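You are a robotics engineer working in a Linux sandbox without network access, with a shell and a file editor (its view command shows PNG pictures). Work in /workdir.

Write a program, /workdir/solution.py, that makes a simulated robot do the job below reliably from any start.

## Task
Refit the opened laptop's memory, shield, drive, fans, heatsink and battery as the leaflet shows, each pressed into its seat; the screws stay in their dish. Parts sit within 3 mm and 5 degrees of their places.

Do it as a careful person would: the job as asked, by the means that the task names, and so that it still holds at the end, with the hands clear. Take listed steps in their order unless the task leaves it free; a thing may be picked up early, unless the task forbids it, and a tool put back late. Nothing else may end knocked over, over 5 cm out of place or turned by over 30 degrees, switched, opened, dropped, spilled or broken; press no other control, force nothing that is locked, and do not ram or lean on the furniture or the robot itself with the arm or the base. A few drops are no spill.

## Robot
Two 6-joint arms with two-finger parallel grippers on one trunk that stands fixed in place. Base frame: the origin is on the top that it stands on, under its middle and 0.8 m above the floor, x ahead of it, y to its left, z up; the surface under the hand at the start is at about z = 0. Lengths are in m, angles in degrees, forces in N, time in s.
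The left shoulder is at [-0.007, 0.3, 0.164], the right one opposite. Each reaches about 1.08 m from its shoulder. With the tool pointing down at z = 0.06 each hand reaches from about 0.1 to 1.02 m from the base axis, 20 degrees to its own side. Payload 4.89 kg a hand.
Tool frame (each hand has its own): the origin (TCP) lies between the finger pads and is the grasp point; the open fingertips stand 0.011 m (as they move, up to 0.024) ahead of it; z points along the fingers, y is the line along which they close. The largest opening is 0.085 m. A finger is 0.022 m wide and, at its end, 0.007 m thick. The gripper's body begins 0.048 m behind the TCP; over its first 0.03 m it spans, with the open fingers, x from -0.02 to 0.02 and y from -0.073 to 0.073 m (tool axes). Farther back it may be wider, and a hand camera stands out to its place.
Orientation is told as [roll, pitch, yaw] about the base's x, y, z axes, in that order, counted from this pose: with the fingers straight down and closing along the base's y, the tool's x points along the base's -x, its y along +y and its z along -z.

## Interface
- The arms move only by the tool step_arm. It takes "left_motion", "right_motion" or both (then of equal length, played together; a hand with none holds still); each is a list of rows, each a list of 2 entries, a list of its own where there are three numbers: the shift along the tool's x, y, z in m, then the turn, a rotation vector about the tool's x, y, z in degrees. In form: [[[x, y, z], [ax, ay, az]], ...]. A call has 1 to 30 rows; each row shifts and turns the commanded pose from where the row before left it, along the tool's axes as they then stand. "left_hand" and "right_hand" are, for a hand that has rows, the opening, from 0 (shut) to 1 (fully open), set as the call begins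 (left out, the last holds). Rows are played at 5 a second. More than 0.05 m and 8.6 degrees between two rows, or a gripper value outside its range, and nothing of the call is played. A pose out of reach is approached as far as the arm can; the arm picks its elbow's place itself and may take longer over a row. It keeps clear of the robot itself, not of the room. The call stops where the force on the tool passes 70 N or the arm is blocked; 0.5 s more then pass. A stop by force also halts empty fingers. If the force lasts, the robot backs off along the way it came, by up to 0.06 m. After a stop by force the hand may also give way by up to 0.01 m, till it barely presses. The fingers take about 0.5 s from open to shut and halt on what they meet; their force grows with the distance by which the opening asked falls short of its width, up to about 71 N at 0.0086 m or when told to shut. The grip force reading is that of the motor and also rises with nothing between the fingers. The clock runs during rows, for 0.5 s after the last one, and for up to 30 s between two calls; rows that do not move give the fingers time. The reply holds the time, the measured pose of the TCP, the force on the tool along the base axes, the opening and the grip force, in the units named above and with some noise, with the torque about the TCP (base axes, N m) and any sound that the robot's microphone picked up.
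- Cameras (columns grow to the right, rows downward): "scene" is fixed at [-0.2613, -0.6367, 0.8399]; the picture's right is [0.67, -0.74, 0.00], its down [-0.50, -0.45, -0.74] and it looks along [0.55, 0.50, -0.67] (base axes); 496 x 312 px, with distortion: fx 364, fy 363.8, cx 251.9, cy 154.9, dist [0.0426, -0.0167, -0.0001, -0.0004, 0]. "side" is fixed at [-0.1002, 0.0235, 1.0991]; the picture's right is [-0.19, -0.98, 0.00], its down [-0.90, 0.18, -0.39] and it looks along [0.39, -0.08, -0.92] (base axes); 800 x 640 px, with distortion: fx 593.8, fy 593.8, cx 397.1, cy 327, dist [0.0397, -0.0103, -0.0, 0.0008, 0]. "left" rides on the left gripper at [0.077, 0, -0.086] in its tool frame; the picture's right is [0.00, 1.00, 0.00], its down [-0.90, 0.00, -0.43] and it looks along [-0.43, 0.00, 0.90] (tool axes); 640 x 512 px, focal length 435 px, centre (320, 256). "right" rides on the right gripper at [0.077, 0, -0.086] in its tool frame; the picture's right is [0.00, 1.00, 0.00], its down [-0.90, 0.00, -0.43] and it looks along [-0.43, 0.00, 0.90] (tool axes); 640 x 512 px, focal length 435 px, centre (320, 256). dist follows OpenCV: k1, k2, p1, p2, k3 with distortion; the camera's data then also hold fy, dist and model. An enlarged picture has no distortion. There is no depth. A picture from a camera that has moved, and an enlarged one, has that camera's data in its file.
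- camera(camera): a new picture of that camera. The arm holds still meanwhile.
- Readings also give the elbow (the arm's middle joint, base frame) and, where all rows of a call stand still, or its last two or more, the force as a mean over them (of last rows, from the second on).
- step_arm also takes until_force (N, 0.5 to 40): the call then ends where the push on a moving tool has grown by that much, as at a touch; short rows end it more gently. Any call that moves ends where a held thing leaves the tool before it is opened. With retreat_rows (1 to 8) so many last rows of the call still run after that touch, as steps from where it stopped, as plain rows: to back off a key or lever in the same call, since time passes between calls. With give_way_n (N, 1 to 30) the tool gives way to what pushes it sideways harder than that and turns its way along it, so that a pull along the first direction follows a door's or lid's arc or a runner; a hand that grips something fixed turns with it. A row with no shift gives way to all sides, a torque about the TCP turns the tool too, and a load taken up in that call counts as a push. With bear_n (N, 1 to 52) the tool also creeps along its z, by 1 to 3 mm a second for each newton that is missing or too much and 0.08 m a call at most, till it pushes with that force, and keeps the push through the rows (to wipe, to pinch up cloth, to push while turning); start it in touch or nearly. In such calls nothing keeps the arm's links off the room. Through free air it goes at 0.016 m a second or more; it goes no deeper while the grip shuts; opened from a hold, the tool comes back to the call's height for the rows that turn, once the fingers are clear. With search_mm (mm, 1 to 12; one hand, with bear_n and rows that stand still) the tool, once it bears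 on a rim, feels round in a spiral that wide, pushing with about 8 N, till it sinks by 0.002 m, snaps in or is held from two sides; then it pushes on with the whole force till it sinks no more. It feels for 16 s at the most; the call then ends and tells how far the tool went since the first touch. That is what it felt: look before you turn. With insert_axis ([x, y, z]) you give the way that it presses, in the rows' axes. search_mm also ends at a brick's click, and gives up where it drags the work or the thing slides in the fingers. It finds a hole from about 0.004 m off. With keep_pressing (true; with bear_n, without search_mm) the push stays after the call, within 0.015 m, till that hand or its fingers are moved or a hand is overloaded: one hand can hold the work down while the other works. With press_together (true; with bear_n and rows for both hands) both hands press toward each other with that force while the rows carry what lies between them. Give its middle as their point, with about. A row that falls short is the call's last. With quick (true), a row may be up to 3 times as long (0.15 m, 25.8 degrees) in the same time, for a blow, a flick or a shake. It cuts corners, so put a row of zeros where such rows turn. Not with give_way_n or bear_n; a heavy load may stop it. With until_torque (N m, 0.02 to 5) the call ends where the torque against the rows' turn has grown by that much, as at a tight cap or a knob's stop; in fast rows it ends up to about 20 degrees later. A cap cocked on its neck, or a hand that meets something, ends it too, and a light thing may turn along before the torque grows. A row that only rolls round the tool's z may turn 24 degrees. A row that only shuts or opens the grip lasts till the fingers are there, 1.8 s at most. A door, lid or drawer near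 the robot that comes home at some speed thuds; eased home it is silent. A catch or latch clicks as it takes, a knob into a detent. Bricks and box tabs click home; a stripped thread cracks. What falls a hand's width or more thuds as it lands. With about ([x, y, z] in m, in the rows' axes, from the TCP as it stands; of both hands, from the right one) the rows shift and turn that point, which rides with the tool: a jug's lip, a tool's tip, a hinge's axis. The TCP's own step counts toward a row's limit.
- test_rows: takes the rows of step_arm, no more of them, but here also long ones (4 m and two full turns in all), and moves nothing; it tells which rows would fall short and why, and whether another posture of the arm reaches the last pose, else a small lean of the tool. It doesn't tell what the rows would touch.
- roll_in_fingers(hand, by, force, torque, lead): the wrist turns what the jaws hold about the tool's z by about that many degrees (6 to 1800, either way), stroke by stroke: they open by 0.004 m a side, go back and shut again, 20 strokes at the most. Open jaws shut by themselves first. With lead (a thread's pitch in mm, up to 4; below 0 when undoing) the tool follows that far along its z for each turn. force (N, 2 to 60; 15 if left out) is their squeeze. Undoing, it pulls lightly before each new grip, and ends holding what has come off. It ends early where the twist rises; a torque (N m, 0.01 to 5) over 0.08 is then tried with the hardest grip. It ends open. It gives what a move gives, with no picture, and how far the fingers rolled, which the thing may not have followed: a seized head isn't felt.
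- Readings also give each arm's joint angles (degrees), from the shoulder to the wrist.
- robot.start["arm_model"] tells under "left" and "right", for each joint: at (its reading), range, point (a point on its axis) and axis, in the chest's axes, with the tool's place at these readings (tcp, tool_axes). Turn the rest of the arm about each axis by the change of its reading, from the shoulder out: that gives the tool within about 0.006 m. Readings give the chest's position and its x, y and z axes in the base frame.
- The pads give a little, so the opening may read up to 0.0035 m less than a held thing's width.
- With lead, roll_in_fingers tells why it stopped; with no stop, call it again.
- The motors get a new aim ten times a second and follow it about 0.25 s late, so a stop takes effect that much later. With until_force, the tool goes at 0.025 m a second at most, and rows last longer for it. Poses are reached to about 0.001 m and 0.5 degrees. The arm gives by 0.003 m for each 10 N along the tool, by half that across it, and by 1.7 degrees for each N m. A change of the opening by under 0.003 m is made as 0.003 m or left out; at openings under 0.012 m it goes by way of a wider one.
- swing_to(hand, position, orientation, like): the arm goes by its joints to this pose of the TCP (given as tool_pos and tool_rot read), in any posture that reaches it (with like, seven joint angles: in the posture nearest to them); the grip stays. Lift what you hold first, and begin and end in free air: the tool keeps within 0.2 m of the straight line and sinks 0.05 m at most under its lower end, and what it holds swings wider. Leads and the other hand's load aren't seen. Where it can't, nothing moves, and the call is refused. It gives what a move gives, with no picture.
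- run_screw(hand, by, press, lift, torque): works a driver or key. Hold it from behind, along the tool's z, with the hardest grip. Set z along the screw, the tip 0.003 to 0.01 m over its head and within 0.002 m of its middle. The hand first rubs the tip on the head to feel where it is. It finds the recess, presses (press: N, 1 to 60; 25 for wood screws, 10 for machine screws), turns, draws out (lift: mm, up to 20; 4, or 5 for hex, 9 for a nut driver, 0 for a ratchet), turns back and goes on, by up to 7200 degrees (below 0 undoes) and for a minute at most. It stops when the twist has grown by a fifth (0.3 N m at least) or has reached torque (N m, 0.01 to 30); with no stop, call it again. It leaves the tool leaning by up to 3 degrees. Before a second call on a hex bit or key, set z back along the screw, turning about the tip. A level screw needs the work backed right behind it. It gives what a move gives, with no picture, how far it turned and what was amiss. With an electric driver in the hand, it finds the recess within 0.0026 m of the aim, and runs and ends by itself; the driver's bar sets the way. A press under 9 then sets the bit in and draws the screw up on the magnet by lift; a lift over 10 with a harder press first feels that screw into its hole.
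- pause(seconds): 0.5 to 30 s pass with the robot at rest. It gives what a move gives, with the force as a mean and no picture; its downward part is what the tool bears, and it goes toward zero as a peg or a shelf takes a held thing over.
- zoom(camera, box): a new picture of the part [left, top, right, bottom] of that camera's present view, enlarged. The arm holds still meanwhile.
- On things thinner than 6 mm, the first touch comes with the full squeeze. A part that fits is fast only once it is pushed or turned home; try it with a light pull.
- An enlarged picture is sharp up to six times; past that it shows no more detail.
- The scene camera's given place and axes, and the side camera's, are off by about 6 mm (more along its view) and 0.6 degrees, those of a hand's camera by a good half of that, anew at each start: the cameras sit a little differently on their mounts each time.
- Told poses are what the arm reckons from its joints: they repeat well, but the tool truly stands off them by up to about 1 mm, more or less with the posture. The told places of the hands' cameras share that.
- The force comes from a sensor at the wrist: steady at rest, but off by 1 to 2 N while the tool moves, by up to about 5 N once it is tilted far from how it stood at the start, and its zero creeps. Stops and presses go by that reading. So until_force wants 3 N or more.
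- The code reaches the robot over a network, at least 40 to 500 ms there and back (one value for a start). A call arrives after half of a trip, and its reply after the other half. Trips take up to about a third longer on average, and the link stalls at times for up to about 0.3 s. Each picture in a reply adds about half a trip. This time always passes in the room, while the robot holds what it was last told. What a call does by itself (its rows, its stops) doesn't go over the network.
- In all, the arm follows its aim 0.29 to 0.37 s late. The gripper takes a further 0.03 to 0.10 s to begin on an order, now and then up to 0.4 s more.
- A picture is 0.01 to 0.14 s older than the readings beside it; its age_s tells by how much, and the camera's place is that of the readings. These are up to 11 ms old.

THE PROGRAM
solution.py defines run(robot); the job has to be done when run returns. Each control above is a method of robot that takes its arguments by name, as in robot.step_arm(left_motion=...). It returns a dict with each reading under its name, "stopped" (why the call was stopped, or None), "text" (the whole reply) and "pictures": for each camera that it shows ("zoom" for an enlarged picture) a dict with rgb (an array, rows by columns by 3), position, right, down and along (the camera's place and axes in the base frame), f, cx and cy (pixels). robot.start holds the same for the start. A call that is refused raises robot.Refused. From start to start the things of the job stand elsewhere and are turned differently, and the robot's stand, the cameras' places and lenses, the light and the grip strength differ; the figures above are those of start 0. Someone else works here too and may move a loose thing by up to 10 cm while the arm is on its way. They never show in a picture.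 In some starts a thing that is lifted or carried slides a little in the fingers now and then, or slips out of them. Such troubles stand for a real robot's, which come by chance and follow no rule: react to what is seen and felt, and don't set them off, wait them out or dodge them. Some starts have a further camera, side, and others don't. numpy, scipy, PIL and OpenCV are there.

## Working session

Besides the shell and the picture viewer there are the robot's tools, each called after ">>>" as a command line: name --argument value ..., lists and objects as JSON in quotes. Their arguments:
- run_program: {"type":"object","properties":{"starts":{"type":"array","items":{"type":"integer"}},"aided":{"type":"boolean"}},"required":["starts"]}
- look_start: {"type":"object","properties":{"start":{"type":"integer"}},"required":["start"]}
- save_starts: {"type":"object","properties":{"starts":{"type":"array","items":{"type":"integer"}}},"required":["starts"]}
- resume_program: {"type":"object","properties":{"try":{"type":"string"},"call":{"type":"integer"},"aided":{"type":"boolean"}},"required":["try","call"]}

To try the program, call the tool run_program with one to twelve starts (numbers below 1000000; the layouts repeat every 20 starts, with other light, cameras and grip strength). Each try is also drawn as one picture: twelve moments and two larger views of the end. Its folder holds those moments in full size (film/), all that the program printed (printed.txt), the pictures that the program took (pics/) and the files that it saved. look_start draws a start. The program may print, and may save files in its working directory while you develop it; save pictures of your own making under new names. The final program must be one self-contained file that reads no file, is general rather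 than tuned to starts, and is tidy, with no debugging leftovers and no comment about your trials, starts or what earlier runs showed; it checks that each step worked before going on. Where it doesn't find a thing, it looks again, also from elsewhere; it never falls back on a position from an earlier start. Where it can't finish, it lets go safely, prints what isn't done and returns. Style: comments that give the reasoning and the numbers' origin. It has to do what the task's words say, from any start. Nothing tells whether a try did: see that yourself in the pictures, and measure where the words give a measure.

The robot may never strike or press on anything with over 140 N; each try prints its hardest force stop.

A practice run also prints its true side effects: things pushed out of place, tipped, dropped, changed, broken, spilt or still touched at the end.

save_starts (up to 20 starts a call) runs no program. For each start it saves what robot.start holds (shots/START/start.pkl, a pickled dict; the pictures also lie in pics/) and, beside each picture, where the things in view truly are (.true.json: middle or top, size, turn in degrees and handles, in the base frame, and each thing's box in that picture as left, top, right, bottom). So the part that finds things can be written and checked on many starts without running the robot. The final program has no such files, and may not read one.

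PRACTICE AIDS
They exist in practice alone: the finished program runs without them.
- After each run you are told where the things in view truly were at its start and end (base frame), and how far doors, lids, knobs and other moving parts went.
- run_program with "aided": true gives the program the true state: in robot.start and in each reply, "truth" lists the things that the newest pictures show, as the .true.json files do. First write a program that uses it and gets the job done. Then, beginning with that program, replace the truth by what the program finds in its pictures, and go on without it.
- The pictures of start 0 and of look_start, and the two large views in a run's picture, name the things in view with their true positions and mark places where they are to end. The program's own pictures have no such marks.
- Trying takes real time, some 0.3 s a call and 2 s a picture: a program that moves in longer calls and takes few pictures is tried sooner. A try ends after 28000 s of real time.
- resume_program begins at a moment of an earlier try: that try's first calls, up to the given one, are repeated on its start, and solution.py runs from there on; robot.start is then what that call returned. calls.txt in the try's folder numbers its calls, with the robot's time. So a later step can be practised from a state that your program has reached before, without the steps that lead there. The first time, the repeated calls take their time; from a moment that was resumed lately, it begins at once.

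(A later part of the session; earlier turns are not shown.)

```bash
cd /workdir && sed -n 284,310p src/e_job.py; cat src/c_vision.py; cat src/z_dev.py; cat mk.sh; cat exp.py drops.py goon.py
```

```text
    def employ(self, arm):
        self.use(arm)
        if not arm.calibrated:
            self.find_laptop()

    def confirm(self, part, guess):
        """Close pictures of the place, and the part's pose in them, or None."""
        self.employ(self.plan_carry(part, guess)[0])
        views = self.close_views(guess[:3, 3], max(0.19, 1.6 * part.drawing.size))
        best, best_share = None, LIKELY
        # It may have dropped since: to the height of the laptop's inside and of the rests, to the bench, or in between.
        starts = [level((*guess[:2, 3], height), yaw_of(guess)) for height in (guess[2, 3], 0.015, 0.005, 0.011)]
        for start in starts[:3] + [starts[3] @ slant for slant in part.slants] if views else ():
            pose, share = locate(part.drawing, start, views, 0.015, 8, play=(0.006, 3 + tilt_of(start) / 3))
            if share > best_share and any(part.looks_right(view, pose) for view in views):
                best, best_share = pose, share
            if best_share > 0.75:
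                break
        return views, best

    def find(self, part):
        """Two close pictures of the part; its pose is then in places."""
        last = self.places.get(part)
        for guess in itertools.chain([last], (self.spot_part(part, view) for view in self.wide_views(last))):
            for _ in range(2):
                if guess is None:
                    break
# ---------------------------------------------------------------- seeing

class View:
    """A picture from a hand camera, in which drawings can be searched for and measured."""

    def __init__(self, picture, mount, hand, width):
        self.rgb = cv2.GaussianBlur(picture['rgb'].astype(np.float32), (0, 0), 0.7)
        self.slopes = [cv2.Sobel(self.rgb, -1, *way, scale=1 / 8) for way in ((1, 0), (0, 1))]
        # Most of a picture is plain, so its lower quartile of slopes is the camera's grain.
        self.faint = max(1.0, 3 * np.percentile(np.hypot(*self.slopes).mean(2), 25))
        axes = np.stack([picture['right'], picture['down'], picture['along']], 1)
        self.told = frame(picture['position'], Rotation.from_matrix(axes).as_rotvec(degrees=True))
        self.mount = mount  # the camera's true place on the hand; shared, so calibrating mends old views too
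        self.searched = set()  # the parts that were sought in it
        self.focal = picture['f']
        self.centre = np.array([picture['cx'], picture['cy']]) - 0.5
        self.clear = np.zeros(self.rgb.shape[:2], np.uint8)
        self.clear[3:-3, 3:-3] = 1
        for side in (-1, 1):
            finger = [(x, side * y, z) for x in (-0.012, 0.012) for y in (width / 2, width / 2 + 0.008)
                      for z in (-tip_ahead(width), 0.02)]
            knuckle = [(x, side * y, 0.025) for x in (-0.015, 0.015) for y in (0.4 * width, width / 2 + 0.045)]
            self.block(self.clear, cv2.convexHull(np.float32(self.pixels(hand, finger + knuckle)))[:, 0])

    @property
    def camera(self):
        return self.told @ self.mount

    def pixels(self, pose, points):
        seen = carry(inverse(self.camera) @ pose, points)
        return self.centre + self.focal * seen[..., :2] / np.maximum(seen[..., 2:], 0.01)

    @staticmethod
    def block(mask, corners):
        corners = [np.int32(np.round(corners))]
        cv2.fillPoly(mask, corners, 0)
        cv2.polylines(mask, corners, True, 0, 7)

    def mask(self, covers):
        """The pixels that neither the fingers nor the (drawing, pose) pairs in covers hide."""
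        mask = self.clear.copy()
        for drawing, pose in covers:
            self.block(mask, self.pixels(pose, drawing.outline))
        return mask

    @staticmethod
    def sample(image, pixels, how=cv2.INTER_LINEAR):
        return cv2.remap(image, np.float32(pixels), None, how)

    def colours(self, pose, x0, x1, y0, y1):
        """Red, green and blue at 49 spots of a patch (mm) on a thing's top."""
        spots = np.stack(np.broadcast_arrays(np.linspace(x0, x1, 7)[None], np.linspace(y0, y1, 7)[:, None], 0), -1)
        return self.sample(self.rgb, self.pixels(pose, spots * MM)).reshape(-1, 3) + 1

    def search(self, drawing, guess, radius, turn, covers=(), count=1):
        """The likeliest poses within radius and turn of the guess, best first.

        The picture is laid flat at the thing's height, and its edge directions are correlated with the
        drawing's. Clutter has no favourite direction and sums to nothing, whatever the light.
        """
        pixel = (self.camera[2, 3] - guess[2, 3]) / self.focal
        cell = max(pixel, np.clip(radius / 8, drawing.size / 120, max(drawing.size / 40, 0.002)))
        half, span, fine = int(drawing.size / cell) + 2, int(radius / cell) + 1, round(cell / pixel)
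        cells = 2 * (half + span) + 1
        axis = ((np.arange(cells * fine) + 0.5) / fine - cells / 2) * cell
        grid = np.stack(np.broadcast_arrays(axis[None], axis[:, None], np.median(drawing.points[:, 2])), -1)
        pixels = self.pixels(level(guess[:3, 3]), grid)
        flat = self.sample(self.rgb, pixels)
        slope = cv2.Sobel(flat, -1, 1, 0, scale=1 / 8) + 1j * cv2.Sobel(flat, -1, 0, 1, scale=1 / 8)
        power = (abs(slope) ** 2).mean(2) + (2 * self.faint) ** 2
        maps = np.dstack([slope.mean(2) / np.sqrt(power), (slope ** 2).mean(2) / power]).view(np.float32)
        maps *= self.sample(self.mask(covers), pixels, cv2.INTER_NEAREST)[..., None]
        maps = cv2.GaussianBlur(cv2.resize(maps, (cells, cells), interpolation=cv2.INTER_AREA), (0, 0), 0.6)
        size = [fft.next_fast_len(cells)] * 2
        spectra = fft.fft2(maps.view(np.complex64).transpose(2, 0, 1), size)

        steps = int(np.radians(turn) * drawing.size / (1.5 * cell)) + 1
        yaws = np.linspace(-turn, turn, 2 * steps + 1)
        best, best_yaw = np.zeros((2, 2 * span + 1, 2 * span + 1))
        for yaw in yaws:
            axes = (level((0, 0, 0), yaw) @ guess)[:3, :3]
            spots = np.round(drawing.points @ axes[:2].T / cell).astype(int) + half
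            outward = drawing.normals @ (axes[0] + 1j * axes[1])
            wanted = np.c_[-drawing.tones * outward, (drawing.tones == 0) * outward ** 2]
            pattern = np.zeros((2, 2 * half + 1, 2 * half + 1), np.complex64)
            np.add.at(pattern, (slice(None), spots[:, 1], spots[:, 0]), wanted.T)
            score = fft.ifft2((spectra * fft.fft2(pattern, size).conj()).sum(0)).real[:2 * span + 1, :2 * span + 1]
            best_yaw[score > best] = yaw
            best = np.maximum(best, score)

        poses = []
        while len(poses) < count and best.max() > 0:
            row, column = np.unravel_index(best.argmax(), best.shape)
            pose = level((0, 0, 0), best_yaw[row, column]) @ guess
            pose[:3, 3] = guess[:3, 3] + cell * np.array([column - span, row - span, 0])
            # A wide search is coarse, too coarse to start a fit from.
            poses += self.search(drawing, pose, 2 * cell, 2 * (yaws[1] - yaws[0]), covers) if span > 16 else [pose]
            cv2.circle(best, (int(column), int(row)), 8, 0, -1)
        return poses

    def anywhere(self, drawing, height, count):
        """The likeliest poses in the whole picture, for a thing at about this height."""
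        eye, way = self.camera[:3, 3], self.camera[:3, :3] @ [0, -0.2, 1]
        return self.search(drawing, level(eye + way * (height - eye[2]) / way[2]), 0.75 * eye[2], 180, count=count)

    def match(self, drawing, pose, reach, mask):
        """Looks across each drawn edge, reach pixels either way, for the edge in the picture.

        Gives the drawn points in sight, where each is seen, the way across it, and which were found.
        """
        points = drawing.points.copy()
        eye = (inverse(pose) @ self.camera)[:3, 3]
        # Where a side wall faces the camera, the outline that shows is its lower edge.
        points[:, 2] -= drawing.walls * (((eye - points) * drawing.normals).sum(1) > 0)
        pixels = self.pixels(pose, points)
        sight = self.sample(mask, pixels[None], cv2.INTER_NEAREST)[0] > 0
        points, pixels, tones = points[sight], pixels[sight], drawing.tones[sight, None]
        if not sight.any():
            return points, pixels, pixels, sight[sight]
        along = self.pixels(pose, points + MM * np.cross(UP, drawing.normals[sight])) - pixels
        along /= np.linalg.norm(along, axis=1, keepdims=True)
        across = along[:, ::-1] * [-1, 1]
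        offsets = np.arange(-reach - 1., reach + 2)
        rungs = pixels[:, None] + offsets[:, None] * across[:, None]
        slopes = np.stack([sum(self.sample(image, rungs + k * along[:, None], cv2.INTER_CUBIC) for k in (-2, 0, 2))
                           for image in self.slopes], -1) / 3
        rise, crosswise = (np.einsum('nkcd,nd->nkc', slopes, way) for way in (across, along))
        strength = np.where(tones, -tones * rise.mean(2), np.sqrt((rise ** 2).mean(2)))
        before, here, after = strength[:, :-2], strength[:, 1:-1], strength[:, 2:]
        peaks = (here > before) & (here >= after) & (here > self.faint + 2 * abs(crosswise[:, 1:-1]).mean(2))
        merit = peaks * np.sqrt(abs(here)) * np.exp(-(offsets[1:-1] / (reach + 1)) ** 2)
        pick = np.arange(len(points)), merit.argmax(1)
        bend = np.minimum(before - 2 * here + after, -1e-6)[pick]
        shift = offsets[1:-1][pick[1]] + np.clip(0.5 * (before - after)[pick] / bend, -0.5, 0.5)
        return points, pixels + shift[:, None] * across, across, merit[pick] > 0


def fit(drawing, guess, views, covers=(), play=(0.002, 1.), whole=0.2):
    """Refines a pose by least squares over the edges; gives it with the share of them that fit.

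    play is how far height (m) and tilt (degrees) are expected to differ from the guess. A few edges fit
    anywhere, so the share is counted out of at least the part whole of the drawing, in sight or not.
    """
    spread = [0.02, 0.02, play[0], play[1], play[1], 20.]
    masks = [view.mask(covers) for view in views]

    def posed(x):
        return guess @ frame(*np.split(x * spread, 2))

    def misses(x):
        pose = posed(x)
        return np.concatenate([((view.pixels(pose, points) - seen) * across).sum(1)[found]
                               for view, (points, seen, across, found) in zip(views, matches)])

    def costs(x):
        # Stray edges count less and less; neighbouring points err together, so ten count as one.
        miss = misses(x) / (0.3 * reach)
        return np.r_[miss / (1 + miss ** 2) ** 0.4 / np.sqrt(10), x]

    x = np.zeros(6)
    for reach in (6, 4, 3, 2, 2):
        matches = [view.match(drawing, posed(x), reach, mask) for view, mask in zip(views, masks)]
        x = least_squares(costs, x, method='lm', max_nfev=50).x
    in_sight = sum(len(match[0]) for match in matches)
    return posed(x), (abs(misses(x)) < 1).sum() / max(in_sight, whole * len(drawing.points) * len(views))


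def locate(drawing, guess, views, radius, turn, covers=(), **options):
    """The best fit near the guess, and its share: from the guess itself and from what a search turns up."""
    starts = [guess] + views[-1].search(drawing, guess, radius, turn, covers, count=2)
    found = [fit(drawing, start, views, covers, **options) for start in starts]
    # Long straight edges fit all along their length, so the guess is left only for something clearly better.
    return max(found, key=lambda item: item[1] + 0.02 * (item is found[0]))




# ======================================================================== development only
import pickle, time as _time, traceback
np.set_printoptions(precision=2, suppress=True, linewidth=170)
DEV = dict(n=0, link=None, shots={}, states={}, cpu=0)
NAMES = {id(v): k for k, v in list(globals().items()) if isinstance(v, Drawing)}
def ps(T): return 'None' if T is None else '(%.2f %.2f %.2f | %.2f %.2f %.2f)' % (*T[:3, 3] * 1000, *turn_of(T))
import builtins
def log(*a):
    with open('log.txt', 'a') as f: builtins.print('%3d %6.1f' % (DEV['n'], DEV['link'].now['time_s'] if DEV['link'] else 0), *a, file=f)
def print(*a): log('!!!!', *a); DEV.setdefault('said', []).append(str(a[0])[:60])
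def _wrap(owner, name, after):
    old = getattr(owner, name) if not isinstance(owner, dict) else owner[name]
    def new(*a, **k):
        r = old(*a, **k); after(r, *a, **k); return r
    if isinstance(owner, dict): owner[name] = new
    else: setattr(owner, name, new)
def _call(r, link, name, **k):
    if DEV.get('job'): DEV['states'][DEV['n']] = snapshot(DEV['job'])
    DEV['n'] += 1; DEV['link'] = link; DEV['truth'] = r.get('truth') or DEV.get('truth')
    notes = [l[:90] for l in r['text'].split('\n') if l.startswith(('heard', 'stopped'))]
    if name == 'step_arm':
        h = 'left' if 'left_motion' in k else 'right'
        if notes or 'bear_n' in k or 'until_force' in k or (h + '_hand' in k and not np.any(k[h + '_motion'])):
            T = leaning(r[h + '_tool_pos'], *r[h + '_tool_rot'][::-1])
            log('   ', h, {x: round(v, 3) for x, v in k.items() if isinstance(v, (int, float))}, 'tip', carry(T, -UP * tip_ahead(r[h + '_grip_width'])) * 1000, r[h + '_tool_rot'],
                'F', r[h + '_contact_force'], 'w', r[h + '_grip_width'], r[h + '_grasp_force'], [n[:22] + n[30:62] if n.startswith('stopped in') else n for n in notes] or '')
    if name == 'camera':
        DEV['pic'] = r['pictures'][k['camera']]
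_wrap(Link, 'call', _call)
_wrap(Job, '__init__', lambda r, job, robot: DEV.update(job=job, link=job.link))
BY = {p.name: p for p in PARTS}
def snapshot(job):
    return pickle.dumps(dict(laptop=job.laptop, places={p.name: T for p, T in job.places.items()}, seated={p.name: T for p, T in job.seated.items()},
        sounds=list(job.link.sounds), hushed=job.hushed, arm=job.arm.name, arms={a.name: (a.mount, a.calibrated) for a in job.arms}))
def restore(robot, state, n):
    robot.start.setdefault('arm_model', {h: dict(point=[[0.06, y, 0.0]]) for h, y in (('left', 0.42), ('right', -0.42))})
    job, s = Job(robot), pickle.loads(state); DEV['n'] = n
    job.laptop = s['laptop']; job.places = {BY[k]: T for k, T in s['places'].items()}; job.seated = {BY[k]: T for k, T in s['seated'].items()}
    job.link.sounds += s.get('sounds', ['snap'] * len(job.seated)); DEV['ns'] = len(job.link.sounds); job.hushed = s.get('hushed', len(job.seated))
    for a in job.arms:
        a.mount[:], a.calibrated = s['arms'][a.name]
        if a.name == s['arm']: job.arm = a
    return job
def truth(*names):
    for t in DEV['truth'] or []:
        if any(n in t['name'] for n in names) and 'blue' not in t['name']: log('   TRUE', t['name'], t['centre'], t.get('yaw'), t.get('tilt'), t.get('foot_top_z'))
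def _look(v, arm):
    v.n = DEV['n']
    DEV['shots'][v.n] = dict(jpg=cv2.imencode('.jpg', DEV['pic']['rgb'], [1, 95])[1], cam={k: x for k, x in DEV['pic'].items() if k != 'rgb'}, arm=arm.name, hand=arm.pose, width=arm.width, mount=arm.mount.copy(), truth=DEV['truth'], fits=[])
_wrap(Arm, 'look', _look)
def _locate(r, drawing, guess, views, radius, turn, covers=(), **k):
    log('  locate', NAMES[id(drawing)], [v.n for v in views], ps(r[0]), '%.2f' % r[1], 'moved', ps(inverse(guess) @ r[0]))
    for v in views: DEV['shots'][v.n]['fits'].append(dict(name=NAMES[id(drawing)], pose=r[0], share=r[1], guess=guess, views=[v.n for v in views], covers=[(NAMES[id(d)], T) for d, T in covers], options=k, radius=radius, turn=turn))
_wrap(globals(), 'locate', _locate)
_wrap(Bench, 'spot_laptop', lambda r, job, v: log('  spot laptop', v.n, ps(r)))
_wrap(Bench, 'spot_part', lambda r, job, part, v: log('  spot', part.name, v.n, ps(r)))
_wrap(Arm, 'push', lambda r, arm, f: DEV.setdefault('pushes', []).append('%d:%.2f%s' % (f, DEV['job'].height() * 1000, '' if DEV.get('ns', 0) == len(arm.link.sounds) else str(arm.link.sounds[DEV.get('ns', 0):]))) or DEV.update(ns=len(arm.link.sounds)))
_wrap(Job, 'touch', lambda r, job, part, spot, *a: DEV.update(pushes=['t:%.2f%s' % (job.height() * 1000, job.link.sounds[DEV.get('ns', 0):] or '')], ns=len(job.link.sounds)))
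_wrap(Job, 'bear_down', lambda r, job, part, spot, forces: log('PRESSED', part.name, '%.0f' % (spot[1] * 1000), 'proud %.2f' % (float(DEV['pushes'][0][2:].split('[')[0]) - carry(job.laptop @ part.seat, spot)[2] * 1000), 'loose', job.loose(), job.arm.name, job.arm.read('tool_rot')[1], *DEV['pushes'], job.link.sounds[DEV['ns']:] or ''))
_wrap(Bench, 'calibrate', lambda r, job, g: log('calibrated', r, job.arm.name, ps(job.arm.mount), 'laptop', ps(job.laptop)))
_wrap(Job, 'sight_both', lambda r, job, part, held: log(' offset', part.name, ps(job.offset(part, job.arm.pose @ r[0])), 'held', ps(r[0]), r[1]))
_wrap(Job, 'inspect', lambda r, job, part: (log(' INSPECT', part.name, job.arm.name, ps(r[1])), truth(TRUE[part.name])))
_wrap(Job, 'refit', lambda r, job, part: log('==== SEATED', part.name, ps(inverse(part.seat) @ job.seated[part])))
TRUE = {'memory': 'memory module', 'drive': 'teal ssd', 'shield': 'shield', 'brown fan': 'brown cool', 'black fan': 'black cool', 'heatsink': 'heatsink', 'battery': 'laptop battery'}
for _n in ('slide', 'pick', 'place', 'nudge'):
    def _pre(old, n=_n):
        def new(job, part, *a): log('>>', n, part.name, *(['grip', part.grips.index(a[0]), 'at', ps(inverse(job.laptop) @ job.places[part])] if n == 'pick' else [])); return old(job, part, *a)
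        return new
    setattr(Job, _n, _pre(getattr(Job, _n)))
_run = run
def run(robot):
    t = _time.time()
    try:
        globals().get('dev_run', _run)(robot)
    except Exception:
        log(traceback.format_exc(limit=-4)); builtins.print(traceback.format_exc(limit=0)[-150:])
    DEV['states'][DEV['n']] = snapshot(DEV['job'])
    pickle.dump(DEV['shots'], open('shots.pkl', 'wb')); pickle.dump(DEV['states'], open('states.pkl', 'wb'))
    job = DEV['job']
    builtins.print('real %.0f s; %d troubles; ' % (_time.time() - t, len(DEV.get('said', []))) + ''.join(x[0] for x in job.link.sounds), len(job.seated), 'seated')
_follow = Arm.follow
def follow(arm, poses, width=None, **k):
    """simulated slip: the fingers open after DEV['drop'] metres of the carry"""
    if DEV.get('drop') is not None and arm.read('grasp_force') > 3:
        last = arm.pose
        for i, p in enumerate(poses):
            DEV['drop'] -= np.linalg.norm((p - last)[:2, 3]); last = p
            if DEV['drop'] < 0:
                DEV['drop'] = None; _follow(arm, poses[:i + 1], width, **k)
                log('#### DROP at', ps(inverse(DEV['job'].laptop) @ arm.pose))
                try: _follow(arm, poses[i:i + 3], arm.width + 0.006)
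                except Trouble: pass
                raise Slip('dropped')
    return _follow(arm, poses, width, **k)
Arm.follow = follow
def with_drops(robot, counts, seed, span=(0.03, 0.98)):
    rng = np.random.default_rng(seed + int(robot.start['pictures']['left']['rgb'].sum()) % 100000); counts = dict(counts)
    old = Job.approach
    def approach(job, part, held):
        if counts.get(part.name):
            counts[part.name] -= 1
            DEV['drop'] = rng.uniform(*span) * np.linalg.norm((job.laptop @ part.seat - job.arm.pose @ held)[:2, 3])
        try: return old(job, part, held)
        finally: DEV['drop'] = None
    Job.approach = approach
#!/bin/sh
# mk.sh            final program;  mk.sh dev [extra.py]  with logging
cd /workdir
cat src/a_head.py src/b_draw0.py src/b_draw1.py src/c_vision.py src/d_arm.py src/e_job.py > solution.py
[ -n "$1" ] && cat src/z_dev.py $2 >> solution.py
python3 -c "import solution"

def dev_run(robot):
    rng = np.random.default_rng(int(robot.start['pictures']['left']['rgb'].sum()) % 100000)
    job = Job(robot); job.begin(); H = BY['heatsink']
    for part in FANS: job.refit(part)
    for cycle in range(6):
        try:
            y, x = rng.choice([-0.3, 0.3]), rng.choice([0, 0.7])
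            H.way = [tipped(-6, 0.4, 2.5), tipped(-6, 0.2, 2.5), tipped(x, 0.2, 2.5), tipped(x, y, 1.4)]
            views, off = job.inspect(H); job.tried.clear()
            arm, grip, hold = job.plan_carry(H, job.places[H])
            job.place(H, job.pick(H, grip, hold, views))
            views, off = job.inspect(H); out = ['y%.1f x%.1f' % (y, x), ps(off)]
            if H.miss(off) < 0.005:
                ends = sorted(H.ends, key=lambda e: -carry(off, e)[2])
                for end in ends:
                    h0 = len(job.link.sounds); job.touch(H, end); arm = job.arm; s = np.sign(end[1])
                    o = ['RL'[int(s > 0)], 'v%.1f t%.1f' % ((carry(off, end)[2] - end[2]) * 1000, job.proud(H, end) * 1000)]
                    for way in (0, 0), (0, 2), (2 * s, 0), (0, -3.5), (-3.5 * s, 0), (0, 3):
                        arm.rows([arm.row(np.multiply((*way, 0), MM / 2))] * 2 + [STILL] * 2, **arm.bearing(4))
                        o.append('%.1f' % (job.proud(H, end) * 1000) + ''.join(w[0] for w in job.link.sounds[h0:])); h0 = len(job.link.sounds)
                        if job.proud(H, end) < 0.0016: break
                    arm.push(10); o.append('/%.1f' % (job.proud(H, end) * 1000)); arm.push(2); o.append('/%.1f' % (job.proud(H, end) * 1000) + ''.join(w[0] for w in job.link.sounds[h0:]))
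                    arm.shift(UP * 0.03, 0.005); out.append(' '.join(o))
                job.press_others(2, 1)
                views, off = job.inspect(H); out.append(ps(off))
                if cycle == 5 and H.miss(off) < 0.002: out.append(job.fasten(H))
            log('CYCLE', *out, 'loose', job.loose())
        except Trouble as t:
            print(t); job.recover(H)

def dev_run(robot):
    with_drops(robot, {p.name: 1 for p in PARTS}, 1)
    job = Job(robot); job.begin()
    for part in PARTS:
        try: job.refit(part)
        except Trouble as t: print(t); job.hushed = len(job.link.sounds)

def dev_run(robot):
    job = Job(robot); job.begin()
    for part in PARTS:
        try: job.refit(part)
        except Trouble as t: print(t)
```

```bash
cd /workdir && cat src/b_draw0.py src/b_draw1.py; cat lg.sh ev.py hs.py sv.py; ls runs | tail -30; ps aux | head -20
```

```text
# ---------------------------------------------------------------- drawings of the things

BRIGHT, DARK, EITHER = 1, -1, 0  # the inside of an edge against what lies outside it


def line(corners, z, tone=EITHER, wall=0., inset=0.):
    """Edge samples (mm) along corners that run anticlockwise round the inside; wall is the drop outside."""
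    corners = np.c_[corners, np.full(len(corners), z)]
    rows = []
    for a, b in zip(corners, corners[1:]):
        length = np.linalg.norm(b - a)
        way = (b - a) / length
        outward = np.cross(way, UP)
        count = max(1, round((length - 2) / 1.5) + 1)
        for s in np.linspace(1, length - 1, count):  # 1.5 mm apart, and clear of the blurred corners
            rows.append([*(a + s * way - inset * outward), *outward, tone, wall])
    return rows


def box(x0, x1, y0, y1, z, tone=EITHER, wall=0.):
    return line([(x0, y0), (x1, y0), (x1, y1), (x0, y1), (x0, y0)], z, tone, wall)


def ring(x, y, r, z, tone=EITHER):
    angles = np.linspace(0, 2 * np.pi, max(12, round(4 * r)), endpoint=False)
    return [[x + r * c, y + r * s, z, c, s, 0, tone, 0] for c, s in zip(np.cos(angles), np.sin(angles))]


def fan(corners):
    """A fan's dark housing, the paler top plate just inside that, and the hub."""
    return [line(corners, 0, DARK, 6), line(corners, 0, BRIGHT, inset=0.9), ring(0, 0, 13.1, -0.5, BRIGHT)]


class Drawing:
    """The edges by which a thing is known, and the outline of what it covers."""

    def __init__(self, edges, outline=None):
        rows = np.concatenate(edges)
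        self.points, self.normals = rows[:, :3] * MM, rows[:, 3:6]
        self.tones, self.walls = rows[:, 6], rows[:, 7] * MM
        self.size = np.linalg.norm(self.points, axis=1).max()
        flat = cv2.convexHull(np.float32(rows[:, :2]))[:, 0] if outline is None else np.array(outline)
        self.outline = np.c_[flat, np.zeros(len(flat))] * MM


# All in mm, measured from pictures of the things themselves. The laptop's origin is on the bench under its
# middle, x from the hinges to the battery bay, y to the left. A part's origin is on its top face, and its axes
# are the laptop's once it is seated.
LAPTOP = Drawing([
    # memory bed and its pad, processors, a strip between them, the drive's socket
    box(-96.3, -53.3, -7.8, 67.5, 9.9, BRIGHT), box(-76.8, -60.9, -0.1, 59.8, 10, DARK),
    box(-41.9, -17.7, 14.1, 51.2, 9.7), box(-69.4, -42.2, -59.8, -32.7, 9.6),
    box(-72.1, -39.7, -12.8, -11.5, 10.6, BRIGHT), box(-123, -99.8, 35.7, 40.6, 13.7, DARK, 4),
    # screw bosses and screws
    *(ring(x, y, 2.3, 12, BRIGHT) for x, y in (
        (-13.2, 58.7), (-10.2, 21.8), (-45.6, -5.5), (-27.7, -50.7), (-56.5, -79.4), (-76.4, -31),
        (-70.4, 130), (13.7, -140.6), (-8.4, -76.9), (-110.9, -44.4))),
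    ring(13.8, 11.8, 4.3, 10.5, BRIGHT), ring(13.4, -63.9, 4.1, 10.6, BRIGHT), ring(-70.6, 109.5, 3.6, 10.4, BRIGHT),
    # chips and plugs
    box(-5.1, 2.4, 70.7, 78, 10.2, DARK), box(-3.4, 3.7, -34.4, -27.2, 10.2, DARK),
    box(-5.7, 0.7, -12.4, -6.5, 10.3, DARK), box(-19.7, -13.8, -70.7, -65.5, 10.2, DARK),
    box(-114.3, -107.1, 54.7, 62.1, 10.2, DARK), box(8.8, 15.1, 50.5, 68.5, 11.8, DARK, 2),
    box(1.1, 6.6, -71.8, -64.4, 11.7, DARK, 2),
    # ribbon cables
    line([(21, 17.1), (58, 16.5)], 8.8, BRIGHT), line([(58, 27.6), (21, 27.8)], 8.9, BRIGHT),
    line([(40.5, 88), (40.7, 155)], 8.3, BRIGHT), line([(34.4, 155), (34.1, 88)], 8.3, BRIGHT),
    line([(54.9, -159.5), (55, -87.4), (41, -88)], 8.7, BRIGHT), line([(30, -20.6), (61, -20.6)], 8.7, BRIGHT),
    # labels and brackets
    box(46.5, 58.6, -13.3, -1, 8.8, BRIGHT), box(82.4, 93.7, -162, -151.8, 8.5, BRIGHT),
    box(77.7, 87.5, 11.3, 21.6, 8.7, BRIGHT), box(51.2, 61.4, -85.6, -64.7, 8, BRIGHT),
    box(-120.4, -108.6, -81.9, -65.5, 11.3, BRIGHT), box(-101.6, -98.3, 71.7, 97, 11.7, BRIGHT),
    box(16.5, 29.1, -163.8, -137.3, 9.6, BRIGHT), line([(32.6, 132), (32.1, 159.7), (19.6, 159.5)], 9.1, BRIGHT),
    box(63.3, 84.9, 160.6, 165.6, 11.4, BRIGHT), box(-111.7, -103.2, -100.2, -91.3, 12.5, BRIGHT),
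    # the right hinge with its screws, and the corner beside it
    line([(-95.6, -121.2), (-112.8, -120.7), (-112.4, -155.2), (-101.9, -155), (-101.1, -136)], 11.1),
    ring(-107.1, -137.3, 1.9, 11.9, BRIGHT), ring(-104, -131.2, 1.5, 11.6, DARK), ring(-109.5, -144.1, 1.5, 11.6, DARK),
    box(-109.9, -105, -169.2, -164, 10.1, DARK), box(-100.2, -94.7, -139.1, -135.3, 11.2, BRIGHT),
    line([(-83, -175), (-83.1, -165.3), (-96, -165.3), (-96.1, -175)], 13.6),
    # where the green board meets the dark film and the fan bays
    line([(14.2, 98.6), (6.6, 91.3), (-0.5, 86.3), (-8.8, 82.9), (-5.6, 62.7), (3.2, 46), (4.1, -1), (-13.7, -1.8),
          (-14, -12.1), (-21, -11.3), (-26.1, -50.1), (-25.3, -77.4), (-13.4, -78.4), (-3.2, -81.4), (5, -86.6),
          (11.4, -93.7)], 9.9, BRIGHT),
    line([(-90.2, -155.8), (-91.6, -115.2), (-93.7, -38.1), (-98.1, -37.1), (-97.8, 33.2)], 9.9, BRIGHT),
], outline=[(-127, -181), (127, -181), (127, 181), (-127, 181)])

MEMORY = Drawing([  # board, label, chip, contacts
    line([(-15, -33.8), (15, -33.8), (15, 33.8), (-15, 33.8)], 0, EITHER, 0.8), box(-3.6, 7.6, -14, 27, 0.9, BRIGHT),
    box(-3.9, 8.2, -29.7, -18, 0.8, DARK), box(-15, -12, -32.6, 32.6, 0, BRIGHT)])

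DRIVE = Drawing([  # board, sticker, contacts, gilt notch
    box(-10.9, 10.9, -40, 40, 0, EITHER, 0.8), box(3.1, 8.5, -37.2, -31.9, 0, BRIGHT),
    line([(-9.5, 37.6), (10, 37.6)], 0, BRIGHT), line([(4, -40), (2.9, -37), (0, -35.8), (-2.9, -37), (-4, -40)], 0, BRIGHT)])

SHIELD = Drawing([  # can, printed mark
    box(-20.9, 20.9, -37, 37, 0, EITHER, 4), box(-20.8, 20.8, -36.9, 36.9, 0),
    line([(2, -8.7), (8, -9.7), (7.9, -5.4), (2.8, -4.2), (2, -8.7)], 0, DARK)])

BROWN_FAN = Drawing(fan([
    (32.9, 32.9), (-49.5, 31.2), (-50.2, 2.6), (-48.4, -9.2), (-43.7, -18.9), (-37.3, -26.7), (-28, -33),
    (-18.2, -36.2), (-7, -37.4), (4.3, -36.2), (14.8, -32.3), (23.7, -26.2), (29.7, -18.7), (33.2, -10.3),
    (34.1, -2.3), (32.7, 6.3), (29.6, 12.4)]))

BLACK_FAN = Drawing(fan([
    (31, -17.6), (33.9, -12.4), (35.1, -4.4), (34.7, 4.2), (32.5, 13.5), (26.8, 24.4), (19.8, 30.8), (7.7, 35.6),
    (-4.5, 37.8), (-16.5, 36.8), (-28, 33.3), (-37.7, 26.7), (-45.1, 17.8), (-49.8, 7.8), (-51.2, -1.2),
    (-50.1, -10.9), (-50.4, -32), (32, -34.1)]))

HEATSINK = Drawing([
    # pipes and fins
    line([(-33.7, 164.1), (-40.6, 158.8), (-45.8, 151.4), (-48.5, 142), (-48.8, 109.8), (-46.4, 101.5), (-41.7, 94.1),
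          (-9.4, 67.6)], -0.6, DARK, 1.5),
    line([(1, 72), (-35.1, 101.4), (-39, 109.7), (-38.8, 139.2)], -0.6, DARK, 1.5),
    line([(-52.7, -70), (-52, -140.2), (-47.7, -151.8), (-40.6, -160.3), (-32.6, -165.2)], -0.7, DARK, 1.5),
    line([(-32.7, -145.6), (-35.3, -139.3), (-36.4, -74.4), (-34.8, -69.9)], -0.4, DARK, 1.5),
    line([(-30.8, 151.6), (49, 153)], -0.3, DARK, 5), line([(56.3, 152.6), (56.5, 170.6)], 0.2, DARK),
    line([(55.2, -168), (55.2, -155)], 0.3, DARK),
    # the pipes' flat tops, which still show inside the dark laptop
    line([(8.5, 69.2), (10.2, -14.9), (8.8, -21.3), (4.6, -26.9), (-42.8, -55.2), (-48.7, -61.6), (-51.6, -70),
          (-51, -136.9), (-49, -146.8), (-41.7, -157.9), (-29.8, -165.6)], -0.6, BRIGHT),
    line([(-46.1, -85.5), (-46.3, -70.5), (-43.7, -63.5), (-38.9, -58.9), (7.7, -31), (13.2, -24.5), (15.8, -16.4),
          (14.3, 69.2)], -0.4, BRIGHT),
    line([(-12.5, -49), (-35.3, -62), (-40.7, -67.4), (-42.6, -74.7), (-42.3, -85.5)], -0.5, BRIGHT),
    line([(-28.6, -150.4), (-34.2, -144.7), (-36.5, -137.1), (-37.5, -73.3), (-34.8, -67.5), (-9.9, -53.1)],
         -0.4, BRIGHT),
    line([(50.4, -162.9), (-23.1, -161.4)], -0.9, BRIGHT), line([(50.4, -154.3), (-23.1, -152.9)], -0.8, BRIGHT),
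    line([(50.8, 171.7), (-22, 167.2)], 0.3, BRIGHT),
    # plates and spring arms
    line([(-7.3, 64.7), (-10.4, 55.5), (-8.7, 2)], -2.3, DARK, 0.5),
    line([(-4.2, -10.5), (-35, -11.7), (-35.2, -25.4)], -2.6, DARK, 0.5),
    line([(-42.6, -35.2), (-56.6, -35.5), (-55.9, -67.5)], -2.2, DARK, 0.5),
    line([(-14.9, -76.8), (-3.6, -61.9), (8.2, -53.8)], -1.6, DARK, 0.5),
    line([(12.9, -54), (13.3, -61.7), (29, -61.6), (29.6, -12.9), (21.8, -12.8)], -2.3, DARK, 0.5),
    line([(21.9, 0), (40.8, 0.6), (40.8, 47.4), (19.9, 46.5)], -2.3, DARK, 0.5),
    line([(19.7, 64.2), (19.2, 73.9), (2.8, 72.5)], -2.3, DARK, 0.5),
    # label, black pads, copper ring
    box(-48.6, -38.3, -137.6, -86.3, 0.7, BRIGHT), box(-6.5, -1.5, -17.5, -10.7, -1.9, DARK),
    box(-42.8, -37.5, 139.1, 145, 0, DARK), ring(27.6, 23.4, 3.5, -1, BRIGHT),
], outline=[(57, 176), (-34, 176), (-49, 145), (-49, 103), (-10, 66), (-11, -10), (-35, -11), (-57, -35), (-53, -145),
            (-33, -178), (57, -178), (57, -146), (-35, -143), (-35, -72), (-19, -82), (12, -58), (30, -62), (30, 0),
            (41, 0), (41, 47), (20, 74), (1, 73), (-38, 106), (-38, 148), (57, 151)])

BATTERY = Drawing([  # body, label, plug
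    box(-31, 31, -142, 142, 0, DARK, 6), box(-15.3, 15.1, -130.3, -93.5, 0, BRIGHT),
    box(-57.3, -52.9, 54.8, 70.8, -2.7, BRIGHT),
    # In the hand its ends are out of sight: the lead's white wire and the marks between the cells stand in for them.
    line([(-52, 61.5), (-42, 60.9), (-32, 58.7)], -1.8, BRIGHT), line([(-32, 60.9), (-42, 63.1), (-52, 63.7)], -1.8, BRIGHT),
    *(line([(x, y + side * 0.55), (x - side * 6, y + side * 0.55)], 0, DARK)
      for y in (-71, 71) for side in (-1, 1) for x in (side * 3 - 27.5, side * 3 + 27.5)),
], outline=[(31, 142), (-31, 142), (-31, 71), (-58, 71), (-58, 53), (-31, 53), (-31, -142), (31, -142)])


#!/bin/sh
# lg.sh RUN_startS [from] [to] : the main lines of the log;  with V=1 also the moves
f=$(ls /workdir/runs/*$1/log.txt)
if [ -n "$V" ]; then pat="  locate "; else pat="  locate \|TRUE\| tip \[\| offset "; fi
( [ -n "$L" ] && cat $f || grep -v "$pat" $f; [ -z "$V" ] && grep "heard\|blocked" $f ) | sort -n -s -k1,1 | awk -v a=${2:-0} -v b=${3:-99999} '$1+0>=a && $1+0<=b' | sed 's/^ *\([0-9]*\) *[0-9.]* */\1 /; s/ROW[0-9]*he force on the tool changed by*/touch/; s/stopped in row [0-9]* (.\{0,8\}he force on the tool changed by*/touch/; s/  */ /g; s/{.until_force.: 3.5}/dn/' | cut -c1-170
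# ev.py RUN : per part, where it was dropped and what it took
import sys,glob,re
for d in sorted(glob.glob('/workdir/runs/%03d_start*'%int(sys.argv[1])),key=lambda d:int(d.split('start')[1])):
    try: L=open(d+'/log.txt').read().split('\n')
    except FileNotFoundError: print(d,'no log'); continue
    out=[];cur=[];n0=0
    for l in L:
        m=re.match(r'\s*(\d+)\s+[\d.]+ (.*)',l)
        if not m: continue
        n,t=int(m[1]),m[2]
        if t.startswith('>> pick'):
            g=re.search(r'grip (\d) at \((\S+) (\S+) (\S+) \| (\S+) (\S+)',t); cur.append('g%s'%g[1]+('(%.0f,%.0f,%.0f t%.0f)'%(*map(float,g.groups()[1:4]),(float(g[5])**2+float(g[6])**2)**.5) if 'DROP' in cur[-3:] else ''))
        elif t.startswith('#### DROP'): cur.append('DROP')
        elif t.startswith('>> slide'): cur.append('s')
        elif t.startswith('>> nudge'): cur.append('N')
        elif t.startswith('PRESSED'): cur.append('p')
        elif t.startswith('==== SEATED') or t.endswith('is not seated'):
            name=re.search('memory|drive|shield|brown|black|heatsink|battery',t)[0]
            s=' '.join(cur).replace('g0 DROP !between ','D ').replace(' !','!').replace('p p','pp').replace('p p','pp').replace('p p','pp')
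            out.append('  %s %s [%d-%d] %s'%(name,'ok' if 'SEATED' in t else 'FAIL',n0,n,s[:int(sys.argv[2]) if sys.argv[2:] else 230])); cur=[]; n0=n
        elif t.startswith('!!!!'):
            cur.append('!'+next((k for k in('between','room','nowhere','laptop is not','was taken','where it was','short','arrive','reaches','under','shifting') if k in t),t[-30:]).replace('laptop is not','laptop').replace('where it was','moved').replace('was taken','held'))
    print(d[-11:]); print('\n'.join(out)); 
    if cur: print('  ...',' '.join(cur)[:200])
import sys,glob,re
for r in sys.argv[1:]:
  for d in sorted(glob.glob('/workdir/runs/%03d_start*'%int(r)),key=lambda d:int(d.split('start')[1])):
    L=open(d+'/log.txt').read().split('\n'); cur=None; rows=[]; last=''; lap=''
    for l in L:
        m=re.match(r'\s*(\d+)\s+[\d.]+ +(.*)',l)
        if not m: continue
        n,t=int(m[1]),m[2]
        if t.startswith('offset heatsink'): last=re.search(r'\((.*?)\)',t)[1]
        if t.startswith('>> place heatsink'): cur=[d[14:17]+'_'+d.split('start')[1]]; rows.append(cur); last=''; first=True
        if cur is None: continue
        if t.startswith('INSPECT heatsink') and first:
            first=False
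            if last:
                a=[float(x) for x in last.replace('|','').split()]; b=[float(x) for x in re.search(r'\((.*?)\)',t)[1].replace('|','').split()]
                cur.append('%d %s aim %.1f %.1f yaw%.2f r%.1f p%.1f-> %.1f %.1f z%.1f r%.1f p%.1f yaw%.2f:'%(n,t.split()[2][0],a[0],a[1],a[5],a[3],a[4],*b))
        if t.startswith('PRESSED') and len(cur)>1 and len(cur)<8:
            p=t.split(); z=re.findall(r'(\w+):([\d.]+)',t); hard=max([(int(f),float(h)) for f,h in z if f!='t'] or [(0,0)])
            cur.append(('%s %s>%.1f'%({'-161':'R','165':'L','5':'M'}[p[2]],p[4][:-1],float(p[4])+hard[1]-float(z[0][1]) if hard[0] else 0) if p[1]=='heatsink' else p[1][:2])+''.join(w[0].upper() for w in re.findall("snap|pop",t)).replace('S','*').replace('P','!'))
        if t.startswith('==== SEATED heatsink'): cur.append('OK'); cur=None
    for c in rows:
        if len(c)>1: print(' '.join(c))
# show views of a run with their fits:  sv.py run n1 n2 ... [-c crop] [-k scale]
import sys,pickle,glob,cv2,numpy as np
import dv
from dv import *
def load(run):
    r=str(run).split('_'); d=glob.glob('/workdir/runs/%03d_start%s'%(int(r[0]),r[1] if r[1:] else '*'))[0]; return pickle.load(open(d+'/shots.pkl','rb'))
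def view_of(s,mount=None):
    p=dict(s['cam']); p['rgb']=cv2.imdecode(s['jpg'],1)
    return View(p,s['mount'] if mount is None else mount,s['hand'],s['width'])
if __name__=='__main__':
    a=sys.argv[1:]; raw='-r' in a; crop='-c' in a; k=2
    if '-k' in a: k=float(a[a.index('-k')+1]); del a[a.index('-k'):a.index('-k')+2]
    a=[x for x in a if x[0]!='-']; S=load(a[0]); ims=[]
    for n in map(int,a[1:]):
        s=S[n]; v=view_of(s); im=cv2.resize(np.uint8(255*(cv2.imdecode(s['jpg'],1)/255)**0.75),None,fx=k,fy=k,interpolation=cv2.INTER_CUBIC)[...,::-1].copy()
        if not raw:
            for f in s['fits']:
                im=overlay(v,getattr(dv,f['name']),f['pose'],k,[(getattr(dv,d),T) for d,T in f['covers']],im)
        ims.append(im)
    mont(ims,'v/a.png',min(len(ims),2 if len(ims)<5 else 3),None,a[1:])
083_start28
083_start30
083_start32
083_start33
083_start38
084_start21
085_start21
086_start21
087_start38
088_start21
089_start0
089_start1
089_start12
089_start14
089_start18
089_start2
089_start3
089_start4
089_start5
089_start6
089_start7
089_start9
090_start0
090_start1
090_start12
090_start14
090_start18
090_start3
090_start7
090_start9
USER       PID %CPU %MEM    VSZ   RSS TTY      STAT START   TIME COMMAND
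root         1  0.4  0.3  65452 13264 ?        S<Ll Jan01   1:57 /process_api --firecracker-init --addr 0.0.0.0:2024 --max-ws-buffer-size 32768 --block-local-connections --log-vsock-port 5002 --control-vsock-port 5001 --listen-vsock-port 2024 --tcp-readiness-only --auth-required
root         2  0.0  0.0      0     0 ?        S    Jan01   0:00 [kthreadd]
root         3  0.0  0.0      0     0 ?        S    Jan01   0:00 [pool_workqueue_release]
root         4  0.0  0.0      0     0 ?        I<   Jan01   0:00 [kworker/R-rcu_gp]
root         5  0.0  0.0      0     0 ?        I<   Jan01   0:00 [kworker/R-sync_wq]
root         6  0.0  0.0      0     0 ?        I<   Jan01   0:00 [kworker/R-kvfree_rcu_reclaim]
root         7  0.0  0.0      0     0 ?        I<   Jan01   0:00 [kworker/R-slub_flushwq]
root         8  0.0  0.0      0     0 ?        I<   Jan01   0:00 [kworker/R-netns]
root        10  0.0  0.0      0     0 ?        I<   Jan01   0:00 [kworker/0:0H-kblockd]
root        13  0.0  0.0      0     0 ?        I<   Jan01   0:00 [kworker/R-mm_percpu_wq]
root        14  0.0  0.0      0     0 ?        S    Jan01   0:00 [ksoftirqd/0]
root        15  0.0  0.0      0     0 ?        I    Jan01   0:03 [rcu_preempt]
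root        16  0.0  0.0      0     0 ?        S    Jan01   0:00 [rcu_exp_par_gp_kthread_worker/0]
root        17  0.0  0.0      0     0 ?        S    Jan01   0:00 [rcu_exp_gp_kthread_worker]
root        18  0.0  0.0      0     0 ?        S    Jan01   0:00 [migration/0]
root        19  0.0  0.0      0     0 ?        I<   Jan01   0:00 [kworker/R-vmap_drain]
root        20  0.0  0.0      0     0 ?        I<   Jan01   0:00 [kworker/R-vmap_drain_helpers]
root        21  0.0  0.0      0     0 ?        S    Jan01   0:00 [cpuhp/0]
root        22  0.0  0.0      0     0 ?        S    Jan01   0:00 [cpuhp/1]
```

```bash
cd /workdir && pkill -f mem.txt; V=1 ./lg.sh 090_start9 215 330 | cut -c1-200 | head -130
```

```text
227 INSPECT heatsink left (0.33 -0.04 1.20 | 0.17 0.34 -0.30)
227 TRUE heatsink [0.262, -0.3, 0.013] -90.0 0 [0.009, 0.016]
227 CYCLE y-0.3 x0.7 (0.78 -0.67 5.19 | 0.26 0.98 -0.05) L v5.6 t2.3 2.1 1.9 1.9 2.0 1.9 1.9 /1.7 /1.4 R v4.1 t6.7 6.6 6.4 6.3 6.6 5.5 1.8 /0.4 /1.8 (0.33 -0.04 1.20 | 0.
231 INSPECT heatsink left (0.28 -0.09 1.14 | 0.21 0.07 -0.25)
231 TRUE heatsink [0.262, -0.3, 0.013] -90.0 0 [0.009, 0.016]
231 >> pick heatsink grip 0 at (-37.62 -1.49 15.24 | 0.21 0.07 0.05)
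235 left dn tip [ 217.36 -387.07 18.48] [0.1, -0.3, 90.6] F [0.8, -0.6, 0.6] w 0.0231 0.0 
238 left dn tip [ 217.28 -387.19 12.38] [0.3, 0.2, 90.6] F [0.5, 1.0, 2.7] w 0.0231 0.3 
239 left {'left_hand': 0.118} tip [ 217.12 -387.37 12.34] [0.2, 0.4, 90.7] F [0.5, 1.3, 3.8] w 0.0159 37.1 ['heard: pop']
242 >> place heatsink
245 offset heatsink (2.07 2.06 38.89 | 0.10 -0.23 -1.05) held (86.85 -48.35 -20.22 | 0.20 -0.18 -92.22) True
246 left {} tip [ 211.15 -390.96 49.17] [0.2, 2.5, 92.0] F [4.5, 2.9, -0.9] w 0.0165 38.1 ['heard: snap']
247 left dn tip [ 211.01 -392.5 38.16] [0.3, 2.6, 92.0] F [3.3, 0.5, 0.0] w 0.0159 37.6 
249 left {} tip [ 210.58 -391.16 36.78] [0.2, 3.2, 92.7] F [3.5, -4.9, 0.3] w 0.0165 37.3 ['heard: pop']
251 offset heatsink (-1.70 4.37 23.85 | -2.54 -0.14 -0.66) held (86.65 -47.72 -20.19 | -0.11 -0.01 -91.81) True
257 offset heatsink (-2.89 1.46 24.44 | -2.66 -0.13 -0.84) held (85.85 -47.32 -20.15 | -0.52 0.16 -91.62) True
258 left {} tip [ 206.35 -396.74 37.16] [0.5, 2.2, 94.0] F [5.2, 1.9, -0.9] w 0.0165 38.2 ['heard: snap']
259 left dn tip [ 205.9 -397.44 30.46] [0.4, 2.2, 94.1] F [4.3, 1.3, 0.2] w 0.0165 37.5 
262 left {} tip [ 206.18 -396.68 28.67] [0.7, 2.5, 94.3] F [4.4, -4.2, -1.1] w 0.0165 37.9 ['heard: pop']
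264 offset heatsink (-2.88 2.38 17.20 | -2.29 -0.05 -0.79) held (85.06 -47.98 -20.16 | -0.73 0.01 -91.99) True
266 left {} tip [ 205.16 -398.58 29.57] [0.5, 1.8, 95.3] F [4.6, 2.1, -0.3] w 0.0168 39.1 ['heard: snap']
270 offset heatsink (-3.12 1.50 16.81 | -2.19 -0.01 -1.13) held (84.77 -48.69 -20.28 | -0.68 -0.42 -92.53) True
273 left dn tip [ 201.88 -401.19 31.38] [1.1, 2.7, 97.0] F [4.2, -1.1, -0.2] w 0.0168 39.6 
278 offset heatsink (-2.19 1.67 16.91 | -2.19 0.05 -0.79) held (85.79 -47.82 -20.37 | -0.83 -0.54 -91.80) True
279 left {} tip [ 201.07 -402.27 34.37] [1.0, 2.2, 95.7] F [4.0, 3.5, -2.1] w 0.0165 37.8 ['heard: pop']
281 left dn tip [ 200. -404.18 30.87] [1.2, 2.2, 96.5] F [4.6, 2.7, 0.0] w 0.0165 37.4 ['heard: snap']
286 offset heatsink (-2.78 1.62 16.74 | -2.42 -0.25 -1.11) held (85.73 -48.08 -20.43 | -0.64 -0.75 -91.87) True
287 left {} tip [ 199.69 -405.51 34.68] [1.6, 2.4, 99.0] F [4.3, 1.2, -1.6] w 0.0168 40.3 ['heard: pop']
289 left dn tip [ 199.28 -405.83 30.78] [1.6, 2.2, 99.1] F [4.3, 0.4, -0.7] w 0.0168 41.5 
294 offset heatsink (-2.63 1.53 16.08 | -2.12 0.24 -1.02) held (85.48 -48.01 -20.43 | -0.56 -0.68 -92.01) True
296 !!!! the left hand fell short
299 left dn tip [ 199.22 -406.26 23.37] [1.0, 2.4, 97.9] F [4.0, 2.7, -0.1] w 0.0165 37.7 ['heard: snap']
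300 left {'left_hand': 0.229} tip [ 199.39 -406.49 22.95] [1.1, 2.7, 97.8] F [0.7, 0.0, -0.7] w 0.0192 0.1 
303 !!!! the left hand fell short
304 left {'left_hand': 0.261} tip [ 198.48 -406.31 28.49] [1.7, 2.9, 98.9] F [1.1, 0.0, -0.3] w 0.0225 0.0 
307 !!!! the left hand fell short
308 left {'left_hand': 0.3} tip [ 198.59 -406.3 30.44] [1.7, 2.9, 98.9] F [0.7, -0.6, -0.4] w 0.0252 0.0 
311 !!!! the left hand fell short
312 left {'left_hand': 0.332} tip [ 198.59 -406.29 30.66] [1.7, 2.9, 98.9] F [0.8, -0.7, -0.6] w 0.0285 0.1 
315 !!!! the left hand fell short
316 left {'left_hand': 0.371} tip [ 198.6 -406.28 30.88] [1.7, 2.9, 98.9] F [0.6, -0.4, -0.4] w 0.0312 0.1 
```

```bash
cd /workdir && V=1 ./lg.sh 090_start18 125 185 | cut -c1-200 | head -70
```

```text
127 left dn tip [192.07 839.66 26.3 ] [-0.6, 0.1, -3.4] F [-0.1, -0.2, 0.9] w 0.078 0.1 
130 left dn tip [192.04 839.75 16.9 ] [-0.2, -0.2, -3.4] F [-0.3, 0.1, 0.6] w 0.078 0.0 
132 left {'left_hand': 0.8} tip [192.15 839.84 16.14] [-0.2, -0.2, -3.4] F [0.2, -0.1, 0.8] w 0.0699 16.4 
135 >> place black fan
137 left {} tip [213.74 673.77 48.24] [0.6, -0.1, -2.9] F [-0.3, 0.3, 0.6] w 0.0676 0.0 ['stopped in row 9 (leftthe held thing left the tool; th']
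137 !!!! black fan: the black fan is not between the fingers
138 left {'left_hand': 0.831} tip [214.13 673.64 49.12] [0.5, -0.1, -2.9] F [-0.1, 0.2, 0.8] w 0.0708 0.1 
143 spot black fan 141 (214.87 725.76 23.09 | -0.74 -1.12 -4.39)
147 INSPECT black fan left (-65.44 539.89 8.31 | -0.16 -2.22 -4.75)
147 TRUE black cooling fan [0.207, 0.732, 0.02] -94.0 2 [0.015, 0.025]
147 >> pick black fan grip 0 at (-83.98 424.27 22.31 | -0.16 -2.22 -4.65)
151 left dn tip [208.41 728.29 29.62] [-0.3, -1.8, -5.8] F [-1.0, 0.2, 1.7] w 0.0783 0.0 
153 left dn tip [208.64 728.39 19.02] [-0.7, -2.0, -5.8] F [-0.6, 0.6, 1.7] w 0.0783 0.1 
155 left {'left_hand': 0.8} tip [208.84 728.32 18.05] [-0.8, -2.0, -5.8] F [-1.4, -0.1, 1.5] w 0.0699 18.0 
157 left {} tip [209.36 728.24 46.15] [-0.7, -2.0, -5.8] F [0.3, 0.2, 0.7] w 0.0676 0.1 ['stopped in row 4 (leftthe held thing left the tool; th']
157 !!!! black fan: the black fan is not between the fingers
158 left {'left_hand': 0.831} tip [209.33 728.25 47.03] [-0.7, -2.0, -5.8] F [0.5, 0.5, 0.7] w 0.0705 0.0 
163 INSPECT black fan left (-64.93 540.52 8.74 | -1.20 -1.65 -4.55)
163 TRUE black cooling fan [0.208, 0.733, 0.02] -94.0 2 [0.015, 0.025]
163 >> pick black fan grip 1 at (-83.47 424.90 22.74 | -1.20 -1.65 -4.45)
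167 left dn tip [202.19 730.41 28.32] [-1.1, -1.8, -5.7] F [1.0, -0.1, 1.6] w 0.0783 0.0 
169 left dn tip [202.69 729.53 18.52] [-1.0, -1.8, -5.7] F [-0.3, -0.3, 1.8] w 0.0783 0.0 
171 left {'left_hand': 0.8} tip [202.57 729.04 17.65] [-1.1, -1.8, -5.7] F [-0.3, -0.8, 1.4] w 0.0699 18.8 
174 >> place black fan
176 left {} tip [282.54 347.2 46.88] [-0.4, 0.9, -2.4] F [-0.3, 0.0, 1.3] w 0.0684 0.0 ['stopped in row 20 (lef the held thing left the tool; t']
176 !!!! black fan: the black fan is not between the fingers
177 left {'left_hand': 0.84} tip [282.45 347.07 47.78] [-0.5, 0.9, -2.4] F [-0.2, 0.2, 1.3] w 0.0716 0.1 
182 spot black fan 180 None
184 spot black fan 184 (301.75 389.23 17.39 | -0.83 0.98 -0.98)
```

```bash
cd /workdir && python3 sv.py 90_9 233 242 245 251 264 294 -r -k 1; ls runs/090_start9 runs/090_start9/film; sed -n 238,262p runs/090_start9/calls.txt | cut -c1-250
```

```text
runs/090_start9:
calls.txt
film
film.png
log.txt
pics
printed.txt
shots.pkl
solution.py
states.pkl

runs/090_start9/film:
00_0s.png
01_26s.png
02_52s.png
03_85s.png
04_116s.png
05_148s.png
06_190s.png
07_238s.png
08_298s.png
09_388s.png
10_486s.png
11_581s.png
238 482.3 s step_arm
239 483.9 s step_arm
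240 485.9 s step_arm
241 487.6 s step_arm
242 487.6 s camera
243 489.7 s step_arm
244 490.9 s step_arm
245 491.0 s camera
246 493.5 s step_arm
247 495.3 s step_arm
248 496.5 s step_arm
249 497.7 s step_arm
250 498.9 s step_arm
251 499.0 s camera
252 501.3 s step_arm
253 502.5 s step_arm
254 503.7 s step_arm
255 504.9 s step_arm
256 506.1 s step_arm
257 506.2 s camera
258 508.4 s step_arm
259 509.8 s step_arm
260 511.0 s step_arm
261 512.2 s step_arm
262 513.4 s step_armTraceback (most recent call last):
  File "/workdir/sv.py", line 15, in <module>
    s=S[n]; v=view_of(s); im=cv2.resize(np.uint8(255*(cv2.imdecode(s['jpg'],1)/255)**0.75),None,fx=k,fy=k,interpolation=cv2.INTER_CUBIC)[...,::-1].copy()
      ~^^^
KeyError: 233
```

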